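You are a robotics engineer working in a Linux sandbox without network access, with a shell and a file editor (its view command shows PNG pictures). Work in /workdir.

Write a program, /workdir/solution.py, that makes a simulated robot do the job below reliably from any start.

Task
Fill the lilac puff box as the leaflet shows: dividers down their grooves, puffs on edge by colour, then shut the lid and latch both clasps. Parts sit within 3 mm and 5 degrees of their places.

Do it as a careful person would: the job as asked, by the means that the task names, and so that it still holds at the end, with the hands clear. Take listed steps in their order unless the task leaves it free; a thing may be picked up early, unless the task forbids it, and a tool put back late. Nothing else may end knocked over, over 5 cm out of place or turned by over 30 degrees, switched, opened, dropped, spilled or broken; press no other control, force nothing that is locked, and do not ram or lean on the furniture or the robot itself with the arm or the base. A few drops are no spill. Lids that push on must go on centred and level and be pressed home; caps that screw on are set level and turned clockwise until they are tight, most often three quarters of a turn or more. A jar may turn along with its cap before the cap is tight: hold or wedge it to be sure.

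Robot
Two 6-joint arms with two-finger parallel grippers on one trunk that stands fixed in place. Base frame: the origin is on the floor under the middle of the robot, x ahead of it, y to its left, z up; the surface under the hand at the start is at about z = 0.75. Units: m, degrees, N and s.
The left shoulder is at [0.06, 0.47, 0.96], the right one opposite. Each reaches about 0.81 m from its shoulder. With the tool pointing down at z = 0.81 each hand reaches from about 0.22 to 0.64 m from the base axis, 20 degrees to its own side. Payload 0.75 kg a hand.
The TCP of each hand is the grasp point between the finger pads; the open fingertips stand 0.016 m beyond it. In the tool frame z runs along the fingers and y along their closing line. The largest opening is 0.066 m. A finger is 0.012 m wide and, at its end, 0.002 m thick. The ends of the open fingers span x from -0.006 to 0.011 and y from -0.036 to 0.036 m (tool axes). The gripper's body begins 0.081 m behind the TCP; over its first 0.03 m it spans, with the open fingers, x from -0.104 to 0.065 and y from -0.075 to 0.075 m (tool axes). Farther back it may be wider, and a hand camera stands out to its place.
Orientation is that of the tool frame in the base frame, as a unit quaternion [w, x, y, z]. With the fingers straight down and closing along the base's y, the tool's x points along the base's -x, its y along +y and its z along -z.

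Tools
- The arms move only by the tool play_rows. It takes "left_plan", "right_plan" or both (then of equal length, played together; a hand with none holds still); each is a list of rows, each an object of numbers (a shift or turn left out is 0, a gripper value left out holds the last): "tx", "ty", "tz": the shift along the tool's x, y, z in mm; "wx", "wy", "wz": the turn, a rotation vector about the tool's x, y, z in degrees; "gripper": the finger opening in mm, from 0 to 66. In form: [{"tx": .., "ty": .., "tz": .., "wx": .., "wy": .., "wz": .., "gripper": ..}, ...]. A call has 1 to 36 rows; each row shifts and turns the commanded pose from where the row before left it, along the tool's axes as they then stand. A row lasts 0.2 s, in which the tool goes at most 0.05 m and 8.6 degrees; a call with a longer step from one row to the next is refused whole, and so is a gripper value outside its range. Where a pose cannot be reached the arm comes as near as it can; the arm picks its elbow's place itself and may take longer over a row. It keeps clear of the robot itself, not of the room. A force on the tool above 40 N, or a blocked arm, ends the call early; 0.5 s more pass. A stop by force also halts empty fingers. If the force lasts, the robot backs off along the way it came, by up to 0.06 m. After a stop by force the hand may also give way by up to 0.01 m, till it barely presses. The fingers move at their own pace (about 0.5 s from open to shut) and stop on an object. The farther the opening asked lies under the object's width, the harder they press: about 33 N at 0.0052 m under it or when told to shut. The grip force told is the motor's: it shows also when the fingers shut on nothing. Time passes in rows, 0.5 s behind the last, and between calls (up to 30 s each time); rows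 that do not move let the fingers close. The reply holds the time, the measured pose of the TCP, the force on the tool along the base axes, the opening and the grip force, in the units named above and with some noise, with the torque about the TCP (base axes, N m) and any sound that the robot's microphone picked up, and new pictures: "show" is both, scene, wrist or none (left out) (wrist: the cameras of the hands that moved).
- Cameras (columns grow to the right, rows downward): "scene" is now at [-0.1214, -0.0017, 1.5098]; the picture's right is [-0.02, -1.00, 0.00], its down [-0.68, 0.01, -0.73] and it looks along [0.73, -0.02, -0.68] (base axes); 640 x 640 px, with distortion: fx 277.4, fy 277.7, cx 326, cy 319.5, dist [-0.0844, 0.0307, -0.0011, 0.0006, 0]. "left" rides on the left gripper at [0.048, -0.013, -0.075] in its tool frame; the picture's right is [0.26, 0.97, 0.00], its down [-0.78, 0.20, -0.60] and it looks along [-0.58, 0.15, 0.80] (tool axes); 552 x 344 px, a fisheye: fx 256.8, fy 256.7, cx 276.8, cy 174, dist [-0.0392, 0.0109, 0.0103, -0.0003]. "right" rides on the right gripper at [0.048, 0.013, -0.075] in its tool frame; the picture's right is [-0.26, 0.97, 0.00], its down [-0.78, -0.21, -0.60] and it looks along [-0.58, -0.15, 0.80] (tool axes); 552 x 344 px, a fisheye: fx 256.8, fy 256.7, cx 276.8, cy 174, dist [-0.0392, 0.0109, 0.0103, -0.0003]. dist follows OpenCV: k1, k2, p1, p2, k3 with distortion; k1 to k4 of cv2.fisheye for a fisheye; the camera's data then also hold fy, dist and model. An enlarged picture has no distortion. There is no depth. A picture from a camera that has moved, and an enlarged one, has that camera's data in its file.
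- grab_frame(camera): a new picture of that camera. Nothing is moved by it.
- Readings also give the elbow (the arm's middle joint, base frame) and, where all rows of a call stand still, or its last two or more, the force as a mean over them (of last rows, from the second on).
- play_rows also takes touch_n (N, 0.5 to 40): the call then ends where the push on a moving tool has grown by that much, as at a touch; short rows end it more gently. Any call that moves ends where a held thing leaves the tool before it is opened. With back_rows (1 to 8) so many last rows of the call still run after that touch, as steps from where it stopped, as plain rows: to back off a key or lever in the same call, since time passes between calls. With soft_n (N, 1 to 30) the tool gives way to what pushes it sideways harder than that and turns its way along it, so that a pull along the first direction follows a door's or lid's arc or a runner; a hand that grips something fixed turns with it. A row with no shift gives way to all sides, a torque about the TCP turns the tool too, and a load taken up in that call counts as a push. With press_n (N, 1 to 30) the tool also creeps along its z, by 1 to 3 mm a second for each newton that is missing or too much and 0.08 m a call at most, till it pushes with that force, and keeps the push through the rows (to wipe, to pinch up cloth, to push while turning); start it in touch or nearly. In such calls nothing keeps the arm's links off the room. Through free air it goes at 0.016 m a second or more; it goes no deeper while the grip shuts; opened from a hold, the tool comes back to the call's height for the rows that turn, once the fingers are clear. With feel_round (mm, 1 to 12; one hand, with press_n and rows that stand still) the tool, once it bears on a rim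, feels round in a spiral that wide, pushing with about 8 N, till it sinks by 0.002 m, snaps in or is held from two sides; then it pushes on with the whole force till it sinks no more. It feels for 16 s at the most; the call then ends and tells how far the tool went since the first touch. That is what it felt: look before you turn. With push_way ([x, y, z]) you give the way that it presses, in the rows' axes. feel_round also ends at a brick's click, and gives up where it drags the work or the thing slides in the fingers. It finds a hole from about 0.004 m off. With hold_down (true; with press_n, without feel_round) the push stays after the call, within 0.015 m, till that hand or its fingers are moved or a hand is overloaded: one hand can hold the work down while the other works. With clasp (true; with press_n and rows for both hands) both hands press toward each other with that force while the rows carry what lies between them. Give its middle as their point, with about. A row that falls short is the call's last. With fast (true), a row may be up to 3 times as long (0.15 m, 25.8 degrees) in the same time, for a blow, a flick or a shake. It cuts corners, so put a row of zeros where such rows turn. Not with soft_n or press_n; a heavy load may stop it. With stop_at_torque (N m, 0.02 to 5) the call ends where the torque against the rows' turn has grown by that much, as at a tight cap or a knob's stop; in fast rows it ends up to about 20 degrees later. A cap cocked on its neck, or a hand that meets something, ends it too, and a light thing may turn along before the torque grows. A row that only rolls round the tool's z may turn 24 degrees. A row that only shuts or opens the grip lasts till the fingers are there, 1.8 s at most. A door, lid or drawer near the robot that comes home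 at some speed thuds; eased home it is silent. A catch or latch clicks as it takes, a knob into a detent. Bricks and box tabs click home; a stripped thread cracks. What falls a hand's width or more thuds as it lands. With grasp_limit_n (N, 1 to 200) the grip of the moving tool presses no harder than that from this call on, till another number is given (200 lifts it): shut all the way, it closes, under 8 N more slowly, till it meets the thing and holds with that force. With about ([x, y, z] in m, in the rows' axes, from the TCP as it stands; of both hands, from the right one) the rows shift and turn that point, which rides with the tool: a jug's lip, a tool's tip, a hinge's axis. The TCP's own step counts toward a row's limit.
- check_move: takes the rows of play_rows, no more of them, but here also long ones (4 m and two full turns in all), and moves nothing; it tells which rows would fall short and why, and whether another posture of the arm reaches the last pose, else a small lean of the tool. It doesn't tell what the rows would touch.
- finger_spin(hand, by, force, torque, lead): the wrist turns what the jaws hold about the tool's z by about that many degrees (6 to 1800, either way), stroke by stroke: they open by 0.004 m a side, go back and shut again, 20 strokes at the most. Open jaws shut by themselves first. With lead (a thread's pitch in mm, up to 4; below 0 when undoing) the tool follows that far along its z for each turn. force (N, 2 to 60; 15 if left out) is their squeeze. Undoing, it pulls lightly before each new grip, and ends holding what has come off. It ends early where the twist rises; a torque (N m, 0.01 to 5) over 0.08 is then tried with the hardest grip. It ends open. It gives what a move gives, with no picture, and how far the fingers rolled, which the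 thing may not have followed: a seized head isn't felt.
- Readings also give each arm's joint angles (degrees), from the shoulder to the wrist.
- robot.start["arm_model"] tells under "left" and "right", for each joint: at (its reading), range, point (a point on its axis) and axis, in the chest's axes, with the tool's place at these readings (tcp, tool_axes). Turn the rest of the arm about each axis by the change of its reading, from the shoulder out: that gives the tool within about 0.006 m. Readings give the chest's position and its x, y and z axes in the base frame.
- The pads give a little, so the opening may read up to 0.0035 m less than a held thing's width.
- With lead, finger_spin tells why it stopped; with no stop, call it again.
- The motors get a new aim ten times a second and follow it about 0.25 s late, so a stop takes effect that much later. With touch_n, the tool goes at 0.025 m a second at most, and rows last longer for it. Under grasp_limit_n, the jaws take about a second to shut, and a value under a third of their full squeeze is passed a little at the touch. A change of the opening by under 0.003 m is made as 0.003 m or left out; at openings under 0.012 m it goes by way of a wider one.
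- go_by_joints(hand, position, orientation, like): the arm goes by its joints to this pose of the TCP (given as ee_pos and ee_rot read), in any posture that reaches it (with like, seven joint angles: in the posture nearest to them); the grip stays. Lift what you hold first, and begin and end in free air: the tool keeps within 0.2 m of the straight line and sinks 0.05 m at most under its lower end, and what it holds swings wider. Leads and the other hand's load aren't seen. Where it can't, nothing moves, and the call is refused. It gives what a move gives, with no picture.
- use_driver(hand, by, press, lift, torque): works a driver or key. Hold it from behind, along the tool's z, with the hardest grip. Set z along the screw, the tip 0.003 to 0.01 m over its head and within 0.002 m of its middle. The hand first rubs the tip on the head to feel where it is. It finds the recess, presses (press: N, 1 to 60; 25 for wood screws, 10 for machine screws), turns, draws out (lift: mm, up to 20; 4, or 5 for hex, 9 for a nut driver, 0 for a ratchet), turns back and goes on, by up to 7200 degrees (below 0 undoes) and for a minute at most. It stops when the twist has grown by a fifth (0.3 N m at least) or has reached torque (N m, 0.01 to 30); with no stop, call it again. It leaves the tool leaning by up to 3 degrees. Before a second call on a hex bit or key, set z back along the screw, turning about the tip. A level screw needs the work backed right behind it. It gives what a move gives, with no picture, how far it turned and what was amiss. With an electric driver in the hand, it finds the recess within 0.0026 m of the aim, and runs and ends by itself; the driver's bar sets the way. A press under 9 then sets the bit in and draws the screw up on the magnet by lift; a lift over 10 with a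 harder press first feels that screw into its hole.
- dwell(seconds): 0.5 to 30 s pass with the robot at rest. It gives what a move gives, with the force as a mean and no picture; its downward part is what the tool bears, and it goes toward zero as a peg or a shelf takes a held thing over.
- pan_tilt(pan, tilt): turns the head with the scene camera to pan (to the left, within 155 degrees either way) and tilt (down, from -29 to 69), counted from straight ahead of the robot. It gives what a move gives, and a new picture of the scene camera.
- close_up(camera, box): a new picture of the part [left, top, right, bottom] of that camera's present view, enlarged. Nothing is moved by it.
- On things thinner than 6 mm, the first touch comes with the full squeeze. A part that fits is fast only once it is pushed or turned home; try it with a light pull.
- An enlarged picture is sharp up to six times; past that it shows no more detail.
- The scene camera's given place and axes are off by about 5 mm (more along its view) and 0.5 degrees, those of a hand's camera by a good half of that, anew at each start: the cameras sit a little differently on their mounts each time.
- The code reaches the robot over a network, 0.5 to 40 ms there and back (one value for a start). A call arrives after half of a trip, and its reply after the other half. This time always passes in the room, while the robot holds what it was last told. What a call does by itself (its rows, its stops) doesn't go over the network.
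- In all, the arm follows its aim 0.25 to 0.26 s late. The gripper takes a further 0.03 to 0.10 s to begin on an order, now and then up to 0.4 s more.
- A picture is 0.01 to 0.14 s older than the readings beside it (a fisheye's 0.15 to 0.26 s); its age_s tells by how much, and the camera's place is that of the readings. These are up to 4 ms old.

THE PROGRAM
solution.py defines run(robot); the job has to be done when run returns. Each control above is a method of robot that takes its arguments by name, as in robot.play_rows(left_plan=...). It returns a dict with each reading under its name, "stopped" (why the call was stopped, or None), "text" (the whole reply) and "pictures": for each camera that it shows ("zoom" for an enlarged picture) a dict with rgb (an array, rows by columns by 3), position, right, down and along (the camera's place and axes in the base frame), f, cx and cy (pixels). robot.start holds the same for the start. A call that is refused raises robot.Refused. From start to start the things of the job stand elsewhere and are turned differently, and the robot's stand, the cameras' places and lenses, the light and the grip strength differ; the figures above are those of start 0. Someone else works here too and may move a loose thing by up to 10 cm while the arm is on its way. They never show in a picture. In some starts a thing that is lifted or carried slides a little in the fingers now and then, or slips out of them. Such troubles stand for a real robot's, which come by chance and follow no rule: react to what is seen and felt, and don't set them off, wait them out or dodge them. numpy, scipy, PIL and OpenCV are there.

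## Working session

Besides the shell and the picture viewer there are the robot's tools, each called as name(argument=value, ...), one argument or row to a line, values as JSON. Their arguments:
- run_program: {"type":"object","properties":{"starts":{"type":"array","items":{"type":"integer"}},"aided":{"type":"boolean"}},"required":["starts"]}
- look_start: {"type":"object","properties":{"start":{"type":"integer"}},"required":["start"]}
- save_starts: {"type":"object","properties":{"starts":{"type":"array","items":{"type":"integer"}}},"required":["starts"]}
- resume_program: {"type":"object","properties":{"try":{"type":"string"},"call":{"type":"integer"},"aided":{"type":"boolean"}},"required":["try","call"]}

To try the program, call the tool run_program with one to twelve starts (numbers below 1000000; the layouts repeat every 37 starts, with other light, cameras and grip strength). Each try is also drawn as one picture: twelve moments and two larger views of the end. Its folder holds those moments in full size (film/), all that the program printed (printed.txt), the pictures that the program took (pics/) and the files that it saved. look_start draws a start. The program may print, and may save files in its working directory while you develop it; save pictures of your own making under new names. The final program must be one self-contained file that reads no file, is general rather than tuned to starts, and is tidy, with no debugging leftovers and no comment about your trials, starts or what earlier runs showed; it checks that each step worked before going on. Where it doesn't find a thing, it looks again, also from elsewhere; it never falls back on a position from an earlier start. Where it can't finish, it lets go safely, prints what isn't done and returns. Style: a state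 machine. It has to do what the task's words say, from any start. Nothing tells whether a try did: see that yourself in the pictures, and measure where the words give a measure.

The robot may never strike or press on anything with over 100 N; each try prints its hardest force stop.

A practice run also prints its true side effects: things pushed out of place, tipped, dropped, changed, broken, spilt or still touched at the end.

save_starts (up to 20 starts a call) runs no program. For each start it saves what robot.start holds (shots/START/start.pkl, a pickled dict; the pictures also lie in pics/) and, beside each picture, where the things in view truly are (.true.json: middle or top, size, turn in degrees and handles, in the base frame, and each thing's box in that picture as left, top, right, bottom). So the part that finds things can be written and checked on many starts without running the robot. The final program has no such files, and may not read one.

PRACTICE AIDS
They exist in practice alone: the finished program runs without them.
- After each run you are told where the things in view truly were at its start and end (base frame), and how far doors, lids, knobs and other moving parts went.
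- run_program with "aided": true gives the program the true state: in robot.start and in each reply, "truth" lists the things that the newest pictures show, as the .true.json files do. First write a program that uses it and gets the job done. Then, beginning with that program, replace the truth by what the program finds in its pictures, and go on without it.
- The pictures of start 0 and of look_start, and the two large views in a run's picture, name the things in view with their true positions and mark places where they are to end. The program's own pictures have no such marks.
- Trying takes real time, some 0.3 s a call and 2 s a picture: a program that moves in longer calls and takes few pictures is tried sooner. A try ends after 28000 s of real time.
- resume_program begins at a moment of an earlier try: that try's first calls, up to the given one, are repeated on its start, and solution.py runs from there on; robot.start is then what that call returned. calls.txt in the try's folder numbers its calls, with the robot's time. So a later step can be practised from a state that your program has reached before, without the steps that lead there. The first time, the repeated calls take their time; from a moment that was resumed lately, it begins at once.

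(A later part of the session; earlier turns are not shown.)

```bash
cd /workdir && sed -n 420,760p src/job.py
```

```text
    def place(self, k):
        """Where a puff shows to the hands' cameras when it stands in its place."""
        return self.box.pose @ shift(-SEEN_NEARER, 0.995 * PLACES[k][1], SEAT_HEIGHT)

    def placer(self, k):
        """The arm that sets a puff in; the right one spares the hand-over."""
        costs = {arm: min(effort(arm, tilt, self.place(k)) for tilt in TILTS) for arm in self.arms}
        return self.right if costs[self.right] < costs[self.left] + 3.6 else self.left

    def free_places(self, colour=None):
        """The free places, of one colour if asked, in the order in which they are filled."""
        free = [k for k in range(len(PLACES)) if k not in self.box.puffs and colour in (None, PLACES[k][0])]
        return sorted(free, key=lambda k: (k // 2, k % 2 != (self.placer(k | 1) is self.left)))

    def known_puffs(self):
        """The colours and poses of the puffs that stand in the tray or in the box, or wait their turn beside them."""
        tray = self.tray
        known = [(tray.colours and tray.colours[j], tray.pose @ shift(*tray.slots[j])) for j in tray.full]
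        known += [(stray.part.colour, stray.place) for stray in self.strays[1:] if stray.laid]
        return known + [(PLACES[k][0], self.place(k) @ T) for k, T in self.box.puffs.items()]

    def doubt_puffs(self, place, reach):
        self.doubts |= {k for k in self.box.puffs if apart(self.place(k), place) < reach}

    def fetch_puff(self):
        """Takes a puff so turned in the fingers that it will come down on a flat of its rim."""
        arm, tray = self.use(self.right), self.tray
        arm.grip(0.028)
        if not tray.colours:
            self.overlook(tray)
        k = self.free_places()[0]
        puff, placer = Puff(PLACES[k][0]), self.placer(k)
        slot = min((j for j in tray.full if tray.colours[j] == puff.colour), default=None)
        if slot is None:
            raise Strayed(puff, tray.pose @ shift(z=SEAT_HEIGHT), 'is missing from the tray')
        direct = placer is arm
        lag = -off_flat(TRAY_RIBBON - (0 if direct else MEETING_TILTS[0] - MEETING_TILTS[1] - 3.5))

        def place():
            return tray.pose @ shift(*tray.slots[slot])

        ways = [(later + lag + n * FACET, later) for later in range(0, 45, 2) for n in (-2, -1, 0, 1)]
        tilt, later = min((way for way in ways if -10 < way[0] < 45),
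                          key=lambda way: effort(arm, way[0], place()) + 2 * effort(placer, way[1], self.place(k)))
        turned = turn('y', later * direct - tilt)

        def above(P, height):
            return shift(z=height) @ pinch(P @ turned, later * direct)

        self.approach(tray, lambda: above(place(), 0.07))
        arm.glide(above(place(), 0.025), step=0.02)
        view = self.look(tray)
        seen = arm.spot(puff, [place()], view, SEATED)
        if seen is None:
            tray.full.discard(slot)
            raise Strayed(puff, place(), 'does not show in its slot')
        P = pose(place()[:3, :3], seen[:3, 3])
        arm.glide(above(P, 0.0))
        arm.settle(above(P, 0.0), 0.0015)
        if not arm.take(puff, P @ turned):
            arm.grip(0.028)
            tray.full.discard(slot)
            raise Strayed(puff, place(), 'was missed by the fingers')
        tray.full.discard(slot)
        self.goal, puff.placer, puff.tilt = k, placer.name, later
        puff.drift = (0.0001 if direct else 0.0006, -0.0004 * SIDE[placer.name])
        return self.carry_puff

    def carry_puff(self):
        """A puff goes in only where nothing can be in its way."""
        arm, partner = self.arm, self.box.puffs.get(self.goal ^ 1, np.eye(4))
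        if arm.by_rim:
            return self.pass_puff
        if not all(stray.laid for stray in self.strays):
            return self.lay_aside
        if self.doubts:
            return self.check_puffs
        if partner[1, 3] * (-1) ** self.goal > 0.0025 or partner[1, 1] < np.cos(np.radians(7)):
            return self.lay_aside
        return self.seat_puff if arm.part.placer == arm.name else self.pass_puff

    def seat_puff(self):
        arm, puff = self.use(self.arm), self.arm.part

        def above(height):
            return self.place(self.goal) @ shift(z=height) @ inv(arm.held)

        view = self.approach(self.box, lambda: above(0.075))
        if arm.trust < 1 or (inv(arm.held) @ TIP)[2, 3] < 0.008:
            return self.lay_aside
        ribbon = puff.ribbon(view, inv(arm.mount) @ arm.held)
        log('    ribbon', ribbon)
        if ribbon is not None:
            arm.held = arm.held @ turn('y', off_flat(ribbon))
            if arm.strain(above(0.06)) > 0.009:
                arm.held = arm.held @ turn('y', FACET)
        arm.glide(above(0.06), step=0.02)
        arm.glide(above(0.03))
        return self.drop_puff

    def drop_puff(self):
        """Lets go with the fingertips level with the dividers' tops."""
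        arm, k, drift = self.arm, self.goal, self.arm.part.drift

        def goal():
            tips = apply(inv(arm.held) @ TIP, [(-0.005, 0, 0), (0.005, 0, 0)])[:, 2].min()
            drop = np.clip(RIM_HEIGHT - 0.002 - SEAT_HEIGHT - tips, 0.003, 0.013)
            return self.place(k) @ shift(-drift[0], -drift[1], drop) @ inv(arm.held)

        self.look(self.box, needed=False)
        arm.glide(goal())
        for _ in range(6):
            if arm.short_of(goal()) > 0.008:
                break
            arm.settle(goal(), 0.0008)
            arm.ease(STILL)
            self.look(self.box, needed=False)
            if arm.off_by(goal()) < 0.0011:
                break
        if np.linalg.norm((arm.tool @ arm.held - goal() @ arm.held)[:3, 3]) > 0.005:
            self.doubt_puffs(self.place(k), 0.02)
            return self.lay_aside
        log('AT', arm.name, k, fmt(inv(self.place(k)) @ arm.tool @ arm.held))
        self.box.puffs[k] = np.eye(4)
        self.doubts.add(k)
        arm.release(0.017)
        arm.rise(0.09)
        arm.wait(1.5)
        self.measure_puffs(k, self.look(self.box))
        return self.choose

    def check_puffs(self):
        """Looks at puffs that may have moved; a hand that holds another one keeps it out of the view."""
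        k = min(self.doubts)
        arm, tilt = easiest(self.arms, self.place(k))
        beside = shift(y=0.035 * SIDE[arm.name] * bool(self.use(arm).part))
        if not arm.part:
            arm.grip(0.03)
        self.measure_puffs(k, self.approach(self.box, lambda: hand_at(raised(self.place(k) @ beside, CRUISE), tilt)))
        return self.choose

    def measure_puffs(self, k, view):
        """Notes how the puffs of a compartment stand to their places; one that isn't there has strayed."""
        puffs = self.box.puffs
        for j in {k, k ^ 1} & set(puffs):
            puff, guesses = Puff(PLACES[j][0]), [puffs.pop(j)] + [shift(x) for x in (-0.011, 0.011, -0.02, 0.02)]
            seen = self.arm.spot(puff, [self.place(j) @ guess for guess in guesses], view, SEATED)
            self.doubts.discard(j)
            if seen is None:
                self.strays.append(Strayed(puff, self.place(j) @ guesses[0], 'does not show in its place'))
            else:
                off = inv(self.place(j)) @ seen
                puffs[j] = shift(SIGHT_SLOPE * off[2, 3], 0, -off[2, 3]) @ off
            log('SEEN', self.arm.name, j, seen is not None and fmt(puffs[j]))

    def misplaced(self):
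        """The puffs to set again; with each time that one was, it may come nearer to the leaflet's limit."""
        return [k for k, T in self.box.puffs.items() if T[1, 1] < np.cos(np.radians(3.8))
                or np.linalg.norm(T[:2, 3]) > min(PUFF_TOLERANCE + 0.0002 * self.attempts['setting puff %d' % k], 0.0027)]

    def lift_misplaced(self):
        """Takes a puff again by its faces, or by its rim where the fingers have found no room for that.
        It stands on a flat now, and so it will come down as it is held."""
        box, k = self.box, self.misplaced()[0]
        self.spend('setting puff %d' % k, 10)
        arm, tilt = easiest([self.placer(k)], self.place(k))
        puff, P, side = Puff(PLACES[k][0]), box.puffs[k], (-1) ** k
        top = P[1, 3] + PUFF_GRIP * P[1, 2]
        log('CORRECT', k, fmt(P), k in self.cramped)
        if k in self.cramped:
            self.cramped.discard(k)
            self.strays.insert(0, Strayed(puff, self.place(k) @ box.puffs.pop(k), 'leaves the fingers no room'))
            self.seek_with(self.place(k))
            return self.pick_puff

        def above(height, room):
            """The grip, kept off the divider by some room."""
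            return self.place(k) @ pinch(shift(P[0, 3], side * min(side * top, -room), height), tilt)

        self.use(arm).grip(0.0175)
        if (arm.tool @ TIP)[2, 3] > TABLE + 0.1 or apart(arm.tool @ TIP, self.place(k)) > 0.03:
            self.approach(box, lambda: above(0.07, 0))
        arm.glide(above(0.014, 0.0003))
        self.look(box, needed=False)
        arm.settle(above(0.014, 0.0003), 0.0008)
        self.doubt_puffs(self.place(k), 0.02)
        arm.glide(above(0.009, 0.0003), above(0.001, 0.0015), step=0.003)
        arm.settle(above(0.001, 0.0015), 0.0015, 2)
        log('    down', fmt(inv(self.place(k)) @ arm.tool @ TIP @ DOWN))
        blocked = (inv(self.place(k)) @ arm.tool @ TIP)[2, 3] > PUFF_GRIP + 0.004
        if blocked or not arm.take(puff, self.place(k) @ shift(P[0, 3]), LONE_PUFF):
            log('    no room', blocked, arm.width)
            self.attempts['setting puff %d' % k] += 1
            self.cramped.add(k)
            divider_caught = not blocked and arm.width > LONE_PUFF
            arm.grip(0.021 if divider_caught else 0.0175)
            arm.rise(CRUISE)
            return self.choose
        del box.puffs[k]
        self.doubts.discard(k)
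        self.goal, puff.placer, puff.tilt, puff.drift = k, arm.name, tilt, (0, 0)
        arm.glide(shift(z=0.012) @ arm.tool)
        return self.drop_puff

    # ------------------------------------------------------------ states: from hand to hand

    def meeting(self, giver, taker, tilt):
        """The tool pose in which a part is offered, and in the part's frame: its frame in the other hand, and that hand."""
        side, ways = SIDE[taker.name], []
        if isinstance(giver.part, Puff) and not giver.by_rim:
            place = flat_pose(0.3, 0.06 * side, 0.98, 35 * side)
            offer = pinch(place @ turn('y', -MEETING_TILTS[0]), 0)
            spin = pose((inv(offer @ giver.held) @ place @ turn('y', tilt - MEETING_TILTS[1]))[:3, :3])
            return offer, spin, pinch(spin, tilt)
        for u in RANDOM.uniform(-1, 1, (12000, 8)):
            spin, grip = giver.part.regrip(u, tilt)
            take = hand_at(flat_pose(0.36 + 0.06 * u[3], 0.1 * u[4], 1.0, 90 * u[5]) @ turn('x', 80 * u[6]), 60 * u[7])
            offer = take @ inv(giver.held @ grip)
            giving, taking = offer[:3, 2], take[:3, 2]
            if giving[1] * side > 0.3 and giving[2] < 0.1 and taking @ (0, side, 1) < -0.7 and giving @ taking < 0.1:
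                strain = giver.strain(offer, offer @ shift(z=-0.05)) + taker.strain(take, take @ shift(z=-0.1))
                strain += max(0.014 - hands_apart(giver.held @ grip, giver.width), 0)
                rolls = sum(abs(inverse(arm.name, T)[5]) for arm, T in ((giver, offer), (taker, take)))
                cost = 1000 * strain + rolls + 12 * max(giving @ taking, -0.5) + taking @ offer[:3, 0]
                ways.append((cost, offer, spin, grip))
        if not ways:
            raise Stuck('the hands find no way to meet')
        return min(ways, key=lambda way: way[0])[1:]

    def present(self, giver, taker, offer):
        """Holds a part out to the other hand; returns where it is."""
        taker.rise(CRUISE)
        taker.grip(0.03)
        taker.travel(shift(0.3, 0.25 * SIDE[taker.name], 1.04) @ DOWN)
        giver.travel(offer)
        return giver.tool @ giver.held

    def swap(self, giver, taker, part, place):
        """One hand shuts on a part, and then the other lets go and draws back."""
        opening = 0.066 if giver.by_rim else 0.03
        if not taker.take(part, place):
            raise Trouble('the fingers shut on no %s in the hand-over' % part.name)
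        given = giver.part
        giver.release(opening)
        if giver.width < opening - 0.008:
            giver.grip(0.0)
            giver.part = given
            taker.release(0.03)
            raise Trouble('the fingers of one hand lie over those of the other')
        self.arm = taker
        giver.travel(giver.tool @ shift(z=-0.05), shift(0.3, 0.4 * SIDE[giver.name], 1.0) @ DOWN)
        taker.inspect(taker.picture())

    def pass_puff(self):
        """A puff that has slid so far that the hands would get in each other's way is laid aside instead."""
        giver, taker, puff = self.arm, self.other(self.arm), self.arm.part
        self.spend('handing over a puff', 40)
        giver.rise(CRUISE)
        giver.inspect(giver.picture())
        offer, spin, grip = self.meeting(giver, taker, puff.tilt * (puff.placer == taker.name))
        if not giver.by_rim and (giver.trust < 0.5 or hands_apart(giver.held @ grip, giver.width) < 0.013):
            return self.lay_aside
        P = self.present(giver, taker, offer)
        puff.covering = (giver.held @ form(puff, np.zeros(7)), giver.width) if giver.by_rim else None
        taker.travel(P @ grip @ shift(z=-0.1), P @ grip @ shift(z=-0.05))
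        for short, wide in ((0.015, OFFERED_ANYHOW if giver.by_rim else OFFERED), (0.0, None)):
            P = taker.spot(puff, [P], taker.picture(), LOOSE, wide)
            if P is None:
                raise Trouble('the offered puff does not show')
            taker.glide(P @ grip @ shift(z=-short))
        taker.settle(P @ grip, 0.0015)
        self.swap(giver, taker, puff, P @ spin)
        return self.carry_puff

    def pass_divider(self):
        """The taking hand looks at it from aside first, where a face of it shows."""
        giver, taker = self.arm, self.other(self.arm)
        self.spend('handing over a divider', 10)
        giver.rise(CRUISE)
        offer, spin, grip = self.meeting(giver, taker, 14)
        sides = [grip @ shift(0, y, -0.05) for y in (-0.05, 0.05)]
        beside = max(sides, key=lambda T: hands_apart(giver.held @ T, giver.width))
        P = self.present(giver, taker, offer)
        taker.travel(P @ grip @ shift(z=-0.1), P @ beside)
        P = LooseDivider().in_the_air(taker.picture_of(P, 0.7), P)
        if P is None:
            raise Trouble('the offered divider does not show')
        log('    offered', fmt(inv(giver.tool @ giver.held) @ P))
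        taker.glide(P @ grip @ shift(z=-0.035), P @ grip)
        taker.settle(P @ grip, 0.001)
        self.swap(giver, taker, Divider(), P @ spin)
        return self.carry_divider

    # ------------------------------------------------------------ states: parts that have strayed

    def lay_aside(self):
        """Puts a puff down, to be taken afresh when its turn comes."""
        puff = self.arm.part
        self.strays.append(Strayed(Puff(puff.colour), self.put_back(self.use(self.arm)), 'was laid aside', laid=True))
        return self.choose

    def view_of(self, place, half):
        """A picture of a place, by which the arm also takes its bearings from the nearest thing."""
        arm, thing = self.arm, min((self.box, self.rack, self.tray), key=lambda thing: apart(thing.pose, place))
        view = arm.picture_of(place, half)
        if thing.name in arm.offsets:
            arm.locate(thing, view)
            view.T = arm.tool @ arm.mount
        return view

    def seek_with(self, place):
        """Gets the arm that is nearest to a place ready to look there."""
        arm = self.use(min(self.arms, key=lambda arm: apart(pose(p=shoulder(arm.name)), place)))
        arm.rise(CRUISE)
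        arm.grip(0.066)

    def peer(self, place, height):
        """Takes the hand's camera as nearly straight above a place as the arm allows."""
        arm = self.arm
        inward = unit((shoulder(arm.name) - place[:3, 3]) * [1, 1, 0])
        ways = []
        for yaw, tilt, short in product(range(-180, 180, 20), (-20, -5, 10), np.arange(0, 0.2, 0.015)):
            R = hand_at(turn('z', yaw), tilt)[:3, :3]
            T = pose(R, raised(place, height)[:3, 3] + short * inward - R @ arm.mount[:3, 3])
            ways.append((1000 * arm.strain(T) + 100 * short + inverse(arm.name, T)[5] ** 2, T))
        arm.travel(min(ways, key=lambda way: way[0])[1])

    def patches(self, part, view, place):
        """Where a puff's colour shows in a picture, nearest to a place first; known puffs don't count."""
        for colour, P in self.known_puffs():
            if colour == part.colour:
                part.blank(view, inv(view.T) @ P)
        return sorted(part.patches(view), key=lambda T: apart(T, place))

    def sight(self, stray, half, wide):
        """Seeks a stray puff anywhere in a picture, or only nearby, and updates its place; tells whether it showed."""
        view, part = self.view_of(stray.place, half), stray.part
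        guesses = [sighted(view.T[:3, 3], patch @ stance, floor + part.height(stance))
                   for patch in self.patches(part, view, stray.place)[:3]
                   for stance in part.stances for floor in (0.003, 0.02, 0.05)]
```

```bash
cd /workdir && sed -n 760,1066p src/job.py
```

```text
                   for stance in part.stances for floor in (0.003, 0.02, 0.05)]
        seen = self.arm.spot(part, [stray.place] + guesses * (wide is ANYHOW), view, FALLEN, wide)
        if seen is not None:
            resting = self.box.floor(seen[:3, 3]) + part.height(seen)
            stray.place = seen if seen[2, 3] - TABLE > resting + 0.006 else sighted(view.T[:3, 3], seen, resting)
        log('    stray', seen is not None and fmt(inv(self.box.pose) @ stray.place), seen is not None and self.box.pose[:3, :3].T @ seen[:3, 1])
        return seen is not None

    def find_puff(self):
        """Looks down on where a puff was last known, from high up and then from nearer."""
        stray = self.strays[0]
        part = stray.part = Puff(stray.part.colour)
        tries = self.spend('fetching back a ' + part.name, 14)
        for height, half in ((0.29, 0.9), (0.23, 0.6)):
            self.seek_with(stray.place)
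            self.peer(stray.place, height)
            if not self.sight(stray, half, ANYHOW):
                return self.scan_table
        k = min(self.free_places(part.colour), key=lambda k: apart(self.place(k), stray.place))
        off = inv(self.place(k)) @ stray.place
        near = np.all(np.abs(off[:3, 3] - (0, -0.003 * (-1) ** k, 0)) < (0.022, 0.006, 0.006))
        if near and abs(off[1, 1]) > 0.98 and tries % 4:
            self.box.puffs[k] = shift(*off[:2, 3])
            self.doubts.add(k)
            self.strays.pop(0)
            return self.choose
        return self.pick_puff

    def find_divider(self):
        """Looks down from two sides on where a divider was last known, and after a miss round about there."""
        stray, box, rack = self.strays[0], self.box, self.rack
        self.spend('fetching back a divider', 12)
        spread = 0.07 * (len(stray.searched) % 4 > 0)
        centre, views = raised(shift(*RANDOM.normal(size=2) * spread) @ stray.place, 0.02), []
        stray.searched.append(stray.place)
        self.seek_with(centre)
        for y in (-0.055, 0.055):
            self.peer(shift(y=y) @ centre, 0.26)
            views.append(self.view_of(centre, 0.9))
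        seats = [(self.groove(k), box.dividers, k) for k in range(len(GROOVES))]
        seats += [(rack.pose @ shift(*slot), rack.full, k) for k, slot in enumerate(rack.slots)]
        free = [seat for seat, filled, k in seats if k not in filled and apart(seat, centre) < 0.15]
        taken = [seat for seat, filled, k in seats if k in filled]
        found = [(quality - 0.8 * apart(P, stray.place) - 0.1 * sum(apart(P, Q) < 0.015 for Q in stray.searched[1:]), P)
                 for quality, P in LooseDivider().sightings(views, free)
                 if quality > 0.75 and all(np.linalg.norm((P - seat)[:3, 3]) > 0.014 for seat in taken)]
        if not found:
            return self.choose
        P = stray.place = max(found, key=lambda sighting: sighting[0])[1]
        log('    stray', fmt(inv(box.pose) @ P), box.pose[:3, :3].T @ P[:3, 1])
        for seat, filled, k in seats:
            off = np.abs(inv(seat) @ P)
            if np.all(off[:3, 3] < (0.012, 0.004, 0.004)) and np.diag(off).min() > np.cos(np.radians(4)):
                filled.add(k)
                self.strays.pop(0)
                return self.choose
        return self.pick_divider

    def scan_table(self):
        """Seeks a stray's colour with the head camera, first where there was none at the start."""
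        stray, before = self.strays[0], self.first_scene

        def there_before(T):
            coloured = sample(stray.part.colouring(before), before.project([[T[:3, 3]]])).item() > 0.5
            return coloured and apart(T, self.tray.pose) > 0.13

        view = self.head_picture(self.spend('seeking a ' + stray.part.name, 7) - 1)
        stray.laid = False
        stray.searched.append(stray.place)
        spent = stray.searched + [P for colour, P in self.known_puffs() if colour == stray.part.colour]
        fresh = [T for T in self.patches(stray.part, view, stray.searched[0]) if all(apart(T, P) > 0.025 for P in spent)]
        fresh.sort(key=there_before)
        log('    scan', [fmt(T) for T in fresh])
        stray.place = fresh[0] if fresh else shift(*RANDOM.normal(size=2) * 0.05) @ stray.searched[0]
        self.strays.append(self.strays.pop(0))
        return self.choose

    def room(self, points, place):
        """How far points near a place are from the table and from all that is on it; foam gives a little."""
        gaps = [points[..., 2] - TABLE] + [thing.gap(apply(inv(thing.pose), points), (inv(thing.pose) @ place)[:3, 3])
                                           for thing in (self.box, self.rack, self.tray) if apart(thing.pose, place) < 0.3]
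        gaps += [Puff.gap(apply(inv(P), points)) + 0.0015 for _, P in self.known_puffs() if apart(P, place) < 0.09]
        return np.min(gaps, 0)

    def best_grip(self, arm, part, place, like=None):
        """The opening and the tool's poses that take a part with the most room round the fingers,
        if possible like another pose."""
        def lack(gaps):
            return np.maximum(2.5 - 1000 * gaps.min(1), 0) ** 2

        def awkwardness(T):
            return 1000 * arm.strain(T, T @ shift(z=-0.09)) + 0.4 * inverse(arm.name, T)[5] ** 2

        def ranked(kind, u):
            u = u[:, kind(place, u)[2][:, 2, 2] < -0.65]
            openings, entries, goals, poor = kind(place, u)
            coming, there = hand_points(entries, openings), hand_points(goals, openings)
            cost = poor[:, 0] + 8 * (1 + goals[:, 2, 2]) + 0.7 * lack(part.gap(apply(inv(place), coming)))
            cost += lack(np.minimum(self.room(coming, place), self.room(there, place)))
            if like is not None:
                cost += 3 * (3 - np.sum(goals[:, :3, :3] * like[:3, :3], (1, 2)))
            ways = [(cost[n] + awkwardness(goals[n]), u[:, n], openings[n, 0], entries[n], goals[n])
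                    for n in np.argsort(cost)[:400]]
            return sorted(ways, key=lambda way: way[0])[:15]

        best = []
        for kind in (part.by_faces, part.by_rim):
            ways = ranked(kind, RANDOM.uniform(-1, 1, (7, 3000, 1)))
            for spread in (0.25, 0.1) * bool(ways):
                u = np.repeat(np.stack([way[1] for way in ways], 1), 40, 1)
                u += spread * RANDOM.normal(size=u.shape) * RANDOM.random((1, u.shape[1], 1))
                ways = ranked(kind, np.clip(u, -1, 1))
            best += ways[:1]
        best = min(best, key=lambda way: way[0], default=(np.inf,))
        if best[0] > 50:
            raise Trouble('the fingers have no room round the %s' % part.name)
        log('    grip %.1f %.1f' % (best[0], 1000 * best[2]), fmt(inv(self.box.pose) @ best[4] @ TIP @ DOWN), 'entry', 1000 * (inv(best[4]) @ best[3])[:3, 3])
        return best[2:]

    def reach_for(self, stray, look):
        """Plans a grip, looks from just before it, plans anew if need be, and goes in; returns the opening."""
        arm, goal = self.arm, None
        for _ in range(3):
            planned = stray.place
            opening, entry, goal = self.best_grip(arm, stray.part, planned, goal)
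            high = entry @ shift(z=-0.08)
            arm.rise(CRUISE)
            arm.grip(opening)
            arm.travel(raised(high, max(CRUISE + 0.016, high[2, 3] - TABLE)))
            arm.glide(high, entry @ shift(z=-0.03), step=0.02)
            look()
            if np.linalg.norm((stray.place - planned)[:3, 3]) < 0.003 and abs(stray.place[:3, 1] @ planned[:3, 1]) > 0.99:
                break
        entry, goal = (pose(p=(stray.place - planned)[:3, 3]) @ T for T in (entry, goal))
        arm.settle(entry @ shift(z=-0.03), 0.0015, 2)
        self.doubt_puffs(stray.place, 0.05)
        arm.glide(entry, goal, step=0.006)
        arm.settle(goal, 0.001, 2)
        log('    reached', fmt(inv(goal) @ arm.tool))
        return opening

    def draw_back(self, opening):
        """Leaves the place of a stray, with it if the fingers hold it."""
        arm = self.arm
        log('    width', arm.width)
        self.strays[0].laid = False
        if arm.part:
            self.strays.pop(0)
        else:
            arm.grip(opening)
        arm.withdraw(arm.tool @ shift(z=-0.06))
        arm.rise(CRUISE)

    def pick_puff(self):
        stray, arm = self.strays[0], self.arm
        puff, k = stray.part, self.free_places(stray.part.colour)[0]
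        opening = self.reach_for(stray, lambda: self.sight(stray, 0.8, NEARLY))
        self.goal, puff.placer, puff.drift = k, self.placer(k).name, (0.0003, 0)
        puff.tilt = easiest([self.placer(k)], self.place(k))[1]
        if opening > WIDE:
            arm.take_by_rim(puff, stray.place)
        else:
            arm.take(puff, pose((arm.tool @ DOWN @ turn('y', puff.tilt))[:3, :3], stray.place[:3, 3]), LONE_PUFF)
        self.draw_back(opening)
        if arm.part and arm.by_rim:
            seen = arm.spot(puff, [arm.tool @ arm.held @ turn('x', a) for a in (0, -20, 20, -40, 40)], arm.picture(), FALLEN)
            arm.held = arm.held if seen is None else inv(arm.tool) @ seen
        return self.choose

    def pick_divider(self):
        stray, arm = self.strays[0], self.arm
        loose = stray.part = LooseDivider()

        def look():
            quality, P = loose.match(self.view_of(stray.place, 0.8), stray.place, 0.4 * loose.doubt, 14)
            log('    stray %.2f' % quality, fmt(inv(stray.place) @ P))
            if quality < 0.45:
                stray.place = stray.searched[0]
                raise Trouble('the divider does not show from nearer')
            stray.place = loose.on_table(P)

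        opening = self.reach_for(stray, look)
        if opening > WIDE:
            arm.take_by_edges(loose, stray.place)
        else:
            arm.take(Divider(), stray.place @ turn('x', 180 * (stray.place[:3, 2] @ arm.tool[:3, 2] > 0)))
        self.draw_back(opening)
        if arm.part and not arm.by_rim:
            arm.inspect(arm.picture())
        return self.choose

    # ------------------------------------------------------------ states: lid and clasps

    def lid_sweep(self, arm, tilt, first, last):
        """Tool poses that go down beside the open lid's end, under it, and with it over its top; deeper after a miss."""
        side, under = SIDE[arm.name], max(0.116 - 0.004 * self.attempts[arm.name + ' sweeps'], 0.108)
        angles = np.array([165, 150, 130, 110, 90, 75, 60, 45, 30])
        clear = np.interp(angles, (30, 60, 130), (0.01, 0.014, 0.018))
        points = [(0.12, 0.165, 0.12), (0.12, 0.16, 0.06), (0.12, 0.155, 0.03), (0.12, under, 0.03)]
        points += [apply(lid_pose(a), (-0.017, under - 0.002, 0.0692 + c)) for a, c in zip(angles, clear)]
        headings = np.interp([180] * 4 + list(angles), (60, 150), (last, first))
        return [hand_at(self.box.pose @ flat_pose(x, side * y, z, side * h), tilt) for (x, y, z), h in zip(points, headings)]

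    def shut_lid(self):
        """Lifts the lid by its end with the shut fingers and carries it over its top.
        If it was moved before and doesn't show open, it may be shut."""
        box = self.box
        tries = self.spend('shutting the lid', 6)

        def cost(way):
            arm, tilt, first, last = way
            unusual = (58 - tilt) / 2 + ((first + 62) / 12) ** 2 + ((last + 80) / 15) ** 2 + 3 * (arm is self.right)
            return unusual + 4 * self.attempts[arm.name + ' sweeps'] + 1000 * arm.strain(*self.lid_sweep(*way))

        way = min(product(self.arms, (58, 52), range(-94, -37, 8), (-70, -80, -92, -102)), key=cost)
        log('LID', way[0].name, way[1:], cost(way))
        arm, end = self.use(way[0]), shift(0.03, 0.09 * SIDE[way[0].name], CRUISE)
        arm.grip(0.0, grasp_limit_n=200)
        try:
            self.approach(box, lambda: hand_at(box.pose @ end, easiest([arm], box.pose @ end)[1]))
        except Trouble:
            box.lid = 180.0 * (tries == 1)
            raise
        arm.travel(self.lid_sweep(*way)[0])
        self.view_of(raised(box.pose @ end, RIM_HEIGHT), 0.9)
        sweep = self.lid_sweep(*way)[1:]
        self.attempts[arm.name + ' sweeps'] += 1
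        for T in sweep:
            arm.glide(T)
        box.lid = 0
        arm.rise(0.16)
        return self.latch

    def latch(self):
        """Looks at a clasp and, while it stands out, swings it in with the near fingertip,
        above its lip, where that can't jam."""
        box = self.box
        k = min(set(range(len(CLASPS))) - box.latched)
        arm, lean = latching(self.arms, box.pose, k)[1:]
        log('LATCH', k, arm.name, lean, latching(self.arms, box.pose, k)[0])

        def at(x, z):
            return straddle(box.pose, k, arm, lean, x, z)

        self.use(arm).rise(0.13)
        arm.head_for(box)
        arm.grip(0.066, grasp_limit_n=200)
        for _ in range(3):
            arm.travel(at(-0.069, 0.116))
            view = arm.picture()
            out = box.clasp_front(view, arm.tool @ arm.mount, CLASPS[k]) if arm.locate(box, view, wide=True) else None
            if arm.off_by(at(-0.069, 0.116)) < 0.03:
                break
        log('    front', out)
        if out is None:
            box.lid = 0 if self.attempts['latching clasp 0'] else 180.0
            raise Trouble('no clasp shows at the front of the box')
        if out < LATCHED:
            box.latched.add(k)
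            return self.choose
        press = 28 if self.spend('latching clasp %d' % k, 5) == 1 else 30
        arm.grip(STRADDLE)
        arm.glide(at(-0.067, 0.076), step=0.02)
        self.look(box, needed=False)
        arm.settle(at(-0.067, 0.076), 0.0015, 2)
        arm.glide(at(-0.066, 0.064), at(-0.061, 0.054), step=0.003)
        self.squeeze_clasp(arm, press)
        arm.grip(0.066, grasp_limit_n=200)
        return self.latch

    def squeeze_clasp(self, arm, press):
        """Holds the lid down with the far finger and squeezes until the clasp clicks. The push slants inward by as much
        as the soft wrist gives outward, since a box that is dragged leaves its puffs behind. The hand rolls about
        the far finger, to keep the near one low on the clasp, where it has the most leverage."""
        outward = unit((arm.tool[:3, 3] - shoulder(arm.name)) * [1, 1, 0])
        way = unit(0.1 * self.box.pose[:3, 0] - 1.3 * outward * (outward @ arm.tool[:3, 2]) - [0, 0, 1])
        arm.clicks = 0

        def tips():
            return sorted(apply(arm.tool @ TIP, [(0, s * arm.width / 2, 0) for s in (-1, 1)]), key=lambda tip: tip[2])

        def roll():
            near, far = tips()
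            angle = np.clip(np.degrees((UNDER_LID - far[2] + near[2]) / arm.width), 0, 2.5)
            pivot = pose(self.box.pose[:3, :3], far)
            return row_of(inv(arm.tool) @ pivot @ turn('y', -angle) @ inv(pivot) @ arm.tool)

        home = tips()[1] - 0.003 * self.box.pose[:3, 0]
        with suppress(Trouble):
            arm.send([STILL] * 10, press_n=float(-press * way[2]), push_way=list(way @ arm.tool[:3, :3]))
            for limit in range(4, 32, 2):
                arm.send([dict(roll(), gripper=42.0), STILL], grasp_limit_n=limit)
                if arm.clicks or arm.width < 0.048:
                    break
        with suppress(Trouble):
            for limit in (8, 2):
                arm.send([{'gripper': 1000 * arm.width - 3.5}, STILL, STILL], grasp_limit_n=limit)
            for _ in range(9):
                back = 0.1 * (home - tips()[1]) * [1, 1, 0] - 0.0025 * way
                arm.send([row_of(pose(p=back @ arm.tool[:3, :3]))] * 4)
                if tips()[1][2] > home[2] + 0.003:
                    break
        arm.lose_track()


def run(robot):
    Job(robot).run()
```

```bash
cd /workdir && cat src/arm.py
```

```text
# ---------------------------------------------------------------- one arm

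STILL = {'tx': 0.0}
RIM_SQUEEZE = 8
EDGE_SQUEEZE = 14


class Trouble(Exception):
    """A step did not work out; the text says what was seen."""


class OutOfReach(Trouble):
    """A move was not begun, because the joints don't allow it."""


class Strayed(Trouble):
    """A part is not where it should be; place is where it was last known, or where it was laid on purpose."""

    def __init__(self, part, place, how, laid=False):
        super().__init__('the %s %s' % (part.name, how))
        self.part, self.place, self.laid, self.searched = part, place, laid, []


def quaternion_pose(position, q):
    return pose(Rot.from_quat([q[1], q[2], q[3], q[0]]).as_matrix(), position)


def row_of(move):
    values = np.r_[1000 * move[:3, 3], np.degrees(to_vec(move)[3:])]
    return dict(zip(('tx', 'ty', 'tz', 'wx', 'wy', 'wz'), map(float, values)))


def nominal_mount(name):
    s = SIDE[name]
    along = unit([-0.5768, 0.1527 * s, 0.8025])
    right = unit([0.2562 * s, 0.9666, 0.0])
    right = unit(right - along * (right @ along))
    return pose(np.column_stack([right, np.cross(along, right), along]), [0.0483, -0.0128 * s, -0.0742])


def lead(q, sense):
    """How far the command has to lie ahead of joints that move in the given sense, for weight and friction."""
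    load = 1.6 * (UPPER_ARM[0] * np.cos(q[1]) + UPPER_ARM[1] * np.sin(q[1])) + FOREARM * np.sin(q[1] + q[2]) - 0.4
    sag = np.array([0, -0.8 - 1.7 * load, -0.5, 0, -0.05, 0])
    return np.radians(sag + sense * np.array([0.25, 0.53 + load, 0.37, 0.11, 0.08, 0.24]))


def with_lead(goal, start):
    return goal + lead(goal, np.clip((goal - start) / np.radians(0.06), -1, 1))


class Arm:
    """Keeps the commanded joints and the calibration of one arm."""

    def __init__(self, robot, name):
        self.robot, self.name = robot, name
        self.mount = nominal_mount(name)
        self.base, self.offset, self.offsets, self.clicks = np.eye(4), np.zeros(6), {}, 0
        self.cast = self.part = self.held = None
        self.by_rim, self.trust = False, 0.0
        self.lens = View(robot.start['pictures'][name])
        self.read(robot.start)
        self.lose_track()

    def lose_track(self):
        self.command = self.q + lead(self.q, 0)
        self.unsure = np.full(6, np.radians(1.0) ** 2)

    def keep_track(self, start, last):
        """Corrects the reckoned command by where the joints have come to rest; last began the move's final leg."""
        moved = self.q - last
        stuck = np.abs(moved) < np.radians(0.2)
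        ahead = np.clip(self.command - self.q, lead(self.q, -1), lead(self.q, 1))
        ahead = np.where(stuck, ahead, lead(self.q, np.sign(moved)))
        self.unsure += np.radians(0.03) ** 2 + (0.004 * np.abs(self.q - start).max()) ** 2
        gain = self.unsure / (self.unsure + np.radians(np.where(stuck, 0.3, 0.17)) ** 2)
        self.command = self.command + gain * (self.q + ahead - self.command)
        self.unsure *= 1 - gain * ~stuck

    def read(self, reply):
        n = self.name
        self.reply = reply
        self.clicks += 'click' in str(reply.get('heard'))
        self.width, self.squeeze = reply[n + '_gripper_width'], reply[n + '_gripper_force']
        q = np.radians(np.array(reply[n + '_joint angles'], float)[[0, 1, 3, 4, 5, 6]])
        q[[0, 3, 5]] *= -SIDE[n]
        turned = quaternion_pose((0, 0, 0), reply[n + '_ee_rot'])

        def misfit(q):
            T = forward(n, q)
            elbow = shoulder(n) + rot('z', np.degrees(q[0])) @ rot('y', np.degrees(q[1])) @ [UPPER_ARM[0], 0, UPPER_ARM[1]]
            return np.r_[T[:3, 3] - reply[n + '_ee_pos'], elbow - reply[n + '_elbow'], 0.05 * to_vec(inv(turned) @ T)[3:]]

        r, J = slopes(misfit, q)
        self.q = q - np.linalg.solve(J.T @ J + 0.06 ** 2 * np.eye(6), J.T @ r)

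    @property
    def tool(self):
        """Where the tool truly is, as far as the pictures have shown."""
        return self.tool_at(self.q)

    def tool_at(self, q):
        return self.base @ forward(self.name, q + self.offset)

    def reach(self, T):
        return wrist_reach(self.name, inv(self.base) @ T)

    def strain(self, *poses):
        return max(strain_of(self.name, inv(self.base) @ T) for T in poses)

    def joints_for(self, T):
        q = inverse(self.name, inv(self.base) @ T)
        if self.reach(T) > 0.603 or np.any(q < JOINT_LOW) or np.any(q > JOINT_HIGH):
            raise OutOfReach('the %s arm cannot reach %s' % (self.name, T[:3, 3].round(3)))
        return q - self.offset

    def rows_to(self, joints, step, spin=6.0):
        """Rows that lead the command through the given joint angles."""
        rows, q0 = [], self.command
        for q1 in joints:
            n = 1
            while True:
                path = [forward(self.name, q0 + (q1 - q0) * k / n) for k in range(n + 1)]
                moves = np.array([to_vec(inv(a) @ b) for a, b in zip(path, path[1:])])
                excess = max(np.linalg.norm(moves[:, :3], axis=1).max() / step,
                             np.degrees(np.linalg.norm(moves[:, 3:], axis=1).max()) / spin)
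                if excess <= 1:
                    break
                n = max(n + 1, int(n * excess))
            rows += [row_of(from_vec(move)) for move in moves]
            q0 = q1
        return rows

    def send(self, rows, **options):
        """Plays rows; a stop or an emptied grip is a trouble."""
        self.read(self.robot.play_rows(**{self.name + '_plan': rows}, **options))
        stopped = self.reply['stopped']
        if stopped:
            self.recover()
        self.check_hold()
        if stopped:
            raise Trouble('the %s arm was stopped: %s' % (self.name, stopped))

    def wait(self, seconds):
        self.read(self.robot.dwell(seconds=seconds))

    def recover(self):
        self.wait(0.5)
        self.lose_track()

    def check_hold(self):
        if self.part and self.width < (WIDE if self.by_rim else self.part.thinnest):
            part, self.part = self.part, None
            raise Strayed(part, self.tool @ self.held, 'has left the fingers')

    def play(self, path, step, spin):
        """Leads the joints along a path that begins where they are."""
        commands = [with_lead(path[1], path[0]) - path[1] + path[0]] + [with_lead(b, a) for a, b in zip(path, path[1:])]
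        rows = self.rows_to(commands, step, spin) + [STILL] * 2
        for k in range(0, len(rows), 36):
            self.send(rows[k:k + 36])
        if np.abs(self.q - path[-1]).max() > np.radians(15):
            raise Trouble('the %s arm has not followed its path' % self.name)
        self.command = commands[-1]
        self.keep_track(path[0], path[-2])

    def travel(self, *poses):
        """A quick move by the joints through free air, with its middle lifted where it would sag."""
        path = [self.q]
        for goal in map(self.joints_for, poses):
            first, middle, last = (self.tool_at(q) @ TIP for q in (path[-1], (path[-1] + goal) / 2, goal))
            sag = min(first[2, 3], last[2, 3]) - middle[2, 3]
            if sag > 0.005:
                with suppress(OutOfReach):
                    path.append(self.joints_for(shift(z=sag) @ middle @ inv(TIP)))
            path.append(goal)
        self.play(path, 0.04, 8.0)

    def glide(self, *goals, step=0.01):
        """A slow move in straight lines."""
        path, start = [self.q], self.tool
        for goal in goals:
            way = to_vec(inv(start) @ goal)
            count = int(np.ceil(max(np.linalg.norm(way[:3]) / 0.025, np.linalg.norm(way[3:]) / 0.1, 1e-3)))
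            path += [self.joints_for(start @ from_vec(way * k / count)) for k in range(1, count + 1)]
            start = goal
        self.play(path, step, 4.0)

    def withdraw(self, goal):
        """Goes straight toward a goal, as far as the arm can."""
        try:
            self.glide(goal, step=0.02)
        except OutOfReach:
            self.send([row_of(pose(p=(inv(self.tool) @ goal)[:3, 3] / 10))] * 10 + [STILL] * 2)
            self.lose_track()

    def rise(self, height):
        """Takes the fingertips straight up to a height over the table, drawing in where the reach ends."""
        goal = shift(z=TABLE + height - (self.tool @ TIP)[2, 3]) @ self.tool
        if goal[2, 3] > self.tool[2, 3] + 0.005:
            while self.reach(goal) > 0.597:
                goal = pose(p=0.002 * unit(shoulder(self.name) - goal[:3, 3])) @ goal
            self.withdraw(goal)

    def off_by(self, goal):
        """How far the fingertips, or the part that they hold, are from a goal; height counts less."""
        point = self.held if self.part else TIP
        way = ((self.tool @ point)[:3, 3] - (goal @ point)[:3, 3]) * [1, 1, 0.4]
        return float(np.hypot(np.linalg.norm(way), 0.03 * np.linalg.norm(to_vec(inv(self.tool) @ goal)[3:])))

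    def settle(self, goal, within, tries=4):
        """Closes in on a goal, unless something holds the hand back."""
        for _ in range(tries):
            before = self.off_by(goal)
            if before > within:
                self.glide(goal)
            if self.off_by(goal) > max(0.003, 0.8 * before):
                break

    def short_of(self, goal):
        """How far the fingertips have stayed behind a goal, along their own way."""
        return float((inv(self.tool @ TIP) @ goal @ TIP)[2, 3])

    def ease(self, *rows, **options):
        """Takes the strain off the joints, so that they stay at rest through the rows that follow."""
        eased = self.q + lead(self.q, 0)
        self.send(self.rows_to([eased], 0.04, 8.0) + list(rows), **options)
        self.command = eased

    def grip(self, opening, **options):
        self.ease({'gripper': 1000.0 * opening}, **options)

    def take(self, part, place, thickest=None):
        """Shuts the fingers on the faces of a part that stands at a place; tells whether they hold it, and it alone."""
        thickest = thickest or part.thickest
        self.grip(0.0, grasp_limit_n=200)
        if self.width > thickest:
            self.wait(0.5)
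        if part.thinnest <= self.width <= thickest:
            held = inv(self.tool) @ place
            self.part, self.by_rim = part, False
            self.held = pose(rot('y', np.degrees(np.arctan2(held[0, 2], held[2, 2]))), held[:3, 3] * [1, 0, 1])
            if isinstance(part, Puff):
                part.narrow, part.squash, part.covering = 1.0, self.width / (2 * PUFF_SHAPE[2]), None
        return self.part is not None

    def take_by_rim(self, part, place):
        """Shuts the fingers lightly across a puff; its held frame then has x along their closing line."""
        self.grip(0.0, grasp_limit_n=RIM_SQUEEZE)
        self.wait(1.5)
        if WIDE < self.width < 0.057:
            held = inv(self.tool) @ place
            axis = unit(held[:3, 1] * [1, 0, 1])
            self.part, self.by_rim = part, True
            self.held = pose(np.column_stack([(0, 1, 0), axis, np.cross((0, 1, 0), axis)]), held[:3, 3] * [1, 0, 1])
            part.narrow = min((self.width + 0.002) / (2 * PUFF_RADIUS), 1.0)
        return self.part is not None

    def take_by_edges(self, part, place):
        """Shuts the fingers across a lying plate while their tips bear on what it lies on."""
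        self.glide(self.tool @ shift(z=0.008), step=0.003)
        self.send([{'gripper': 0.0}, STILL], grasp_limit_n=EDGE_SQUEEZE)
        self.wait(1.5)
        if 0.05 < self.width < 0.057:
            self.part, self.by_rim, self.held = part, True, inv(self.tool) @ place
            self.held[1, 3] = 0
        return self.part is not None

    def release(self, opening):
        self.part = None
        self.grip(opening)

    def picture(self, half=0.95, down=-0.55, right=0.0):
        """An undistorted picture round a direction of the hand's camera."""
        ends = self.lens.pixels([[right - half, down, 1], [right + half, down, 1]])
        row = np.clip(ends[:, 1].mean(), 8, self.lens.h - 8)
        box = [max(ends[0, 0], 0), row - 6, min(ends[1, 0], self.lens.w), row + 6]
        reply = self.robot.close_up(camera=self.name, box=[int(round(v)) for v in box])
        return View(reply['pictures']['zoom'], self.cast)

    def picture_of(self, T, half):
        x, y, z = (inv(self.tool @ self.mount) @ T)[:3, 3]
        way = np.clip(np.array([y, x]) / max(z, 0.03), -1.2, 1.2)
        aim = np.clip(way, -0.7, 0.7)
        view = self.picture(half + np.abs(way - aim).max(), *aim)
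        view.T = self.tool @ self.mount
        return view

    def calibrate(self, view):
        """Finds the camera's place on the hand from the fingertips' outline."""
        def edges(view, T, reach):
            return find_steps(view, -view.grey, T, finger_lines(inv(T)[:3, 3], self.width), reach, 0.08)

        nominal = nominal_mount(self.name)
        fit = Fit(view, edges, lambda x: inv(nominal @ from_vec(x)), np.repeat([0.003, 0.005], 3), 24)
        if fit.share > 0.7:
            self.mount = inv(fit.T)
        return fit.share > 0.7

    def head_for(self, thing):
        """Takes up the joint errors that were last seen at a thing."""
        self.offset = self.offsets.get(thing.name, self.offset)

    def locate(self, thing, view, wide=False):
        """Fits a thing on the table and this arm's joint errors to a picture; tells whether it fitted.
        The errors turn the hand by some degrees, but hardly shift it: at first sight the base takes up that shift."""
        def base(x):
            return self.base if self.offsets else pose(p=(self.tool - self.tool_at(self.q + x[:6]))[:3, 3] * [1, 1, 0])

        def place(x):
            return inv(base(x) @ forward(self.name, self.q + self.offset + x[:6]) @ self.mount) @ thing.pose @ planar(x[6:])

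        def backing(fit):
            """The box's long edges would fit anywhere along it, so those across it have to fit as well."""
            return fit.lesser_share(6, 7) if isinstance(thing, Box) else fit.share

        wide = wide or thing.viewer != self.name
        doubt = (0.15, 0.5) if thing.name in self.offsets else (0.3, 1.2) if self.offsets else (0.3, 3.0)
        sigma = np.r_[np.radians(np.repeat(doubt, 3)), (0.012, 0.012, 0.04) if wide else (0.003, 0.003, 0.01)]
        reach = np.ceil((0.13 if wide else 0.08) * view.f[0])
        fit = Fit(view, thing.edges, place, sigma, reach)
        for spread in (1, 1, 2, 2, 3, 3, 4, 4) * wide:
            if spread > 1 and backing(fit) > 0.55:
                break
            start = search(view, thing, place, sigma * np.repeat((1, spread), (6, 3)), 4000)[0]
            other = Fit(view, thing.edges, place, sigma, reach, start)
            fit = max(fit, other, key=lambda f: (f.share + backing(f)) * min(f.count, 40))
        if np.any(np.array([fit.share, backing(fit), fit.count]) < ((0.45, 0.35, 40) if wide else (0.38, 0.2, 20))):
            return False
        if self.cast is None:
            self.cast = view.white
        self.base = base(fit.x)
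        self.offset = self.offsets[thing.name] = self.offset + fit.x[:6]
        thing.pose, thing.viewer = thing.pose @ planar(fit.x[6:]), self.name
        if isinstance(thing, Box):
            view.box = fit.T
        return True

    def inspect(self, view):
        """Fits the pose of the held part to a picture; while it fits poorly, also as if it had slid or turned far.
        Trust is then 1, or else the share of it that showed as expected."""
        part, held, play, most, self.trust = self.part, self.held, self.part.play, 0.0, 0.0
        pads = pose(p=inv(held)[:3, 3] * [1, 0, 1]) @ shift(z=-0.009)
        for angle, scale, share in [(0, 1, 0.6), (0, 3.5, 0.66)] + [(angle, 1, 0.75) for angle in part.twists]:
            start = held @ pads @ turn('y', angle)
            fit = Fit(view, part.edges, lambda x: inv(self.mount) @ start @ form(part, x) @ inv(pads),
                      play * scale, np.ceil(0.04 * scale * view.f[0]))
            self.trust = self.trust or fit.share * min(fit.count / 16, 1)
            if fit.share >= max(share, most + 0.12) and fit.count >= 15:
                self.held, most = start @ from_vec(fit.x) @ inv(pads), fit.share
                part.play, self.trust = part.later_play, 1.0
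            if most >= part.good_share:
                break

    def spot(self, part, guesses, view, sigma, wide=None):
        """The pose of a part that fits a picture best, sought near some guesses, or as wide round them; or None."""
        seen = inv(self.tool @ self.mount)
        if wide is not None:
            guesses = guesses[:1] + roam(view, seen, part, guesses, wide)
        best, most = None, 0.45
        for guess in guesses:
            fit = Fit(view, part.edges, lambda x: seen @ guess @ form(part, x), sigma,
                      np.ceil(2.5 * sigma[:3].max() / max((seen @ guess)[2, 3], 0.05) * view.f[0] + 3))
            if fit.share > most and fit.count >= 15:
                best, most = guess @ from_vec(fit.x), fit.share
        return best
```

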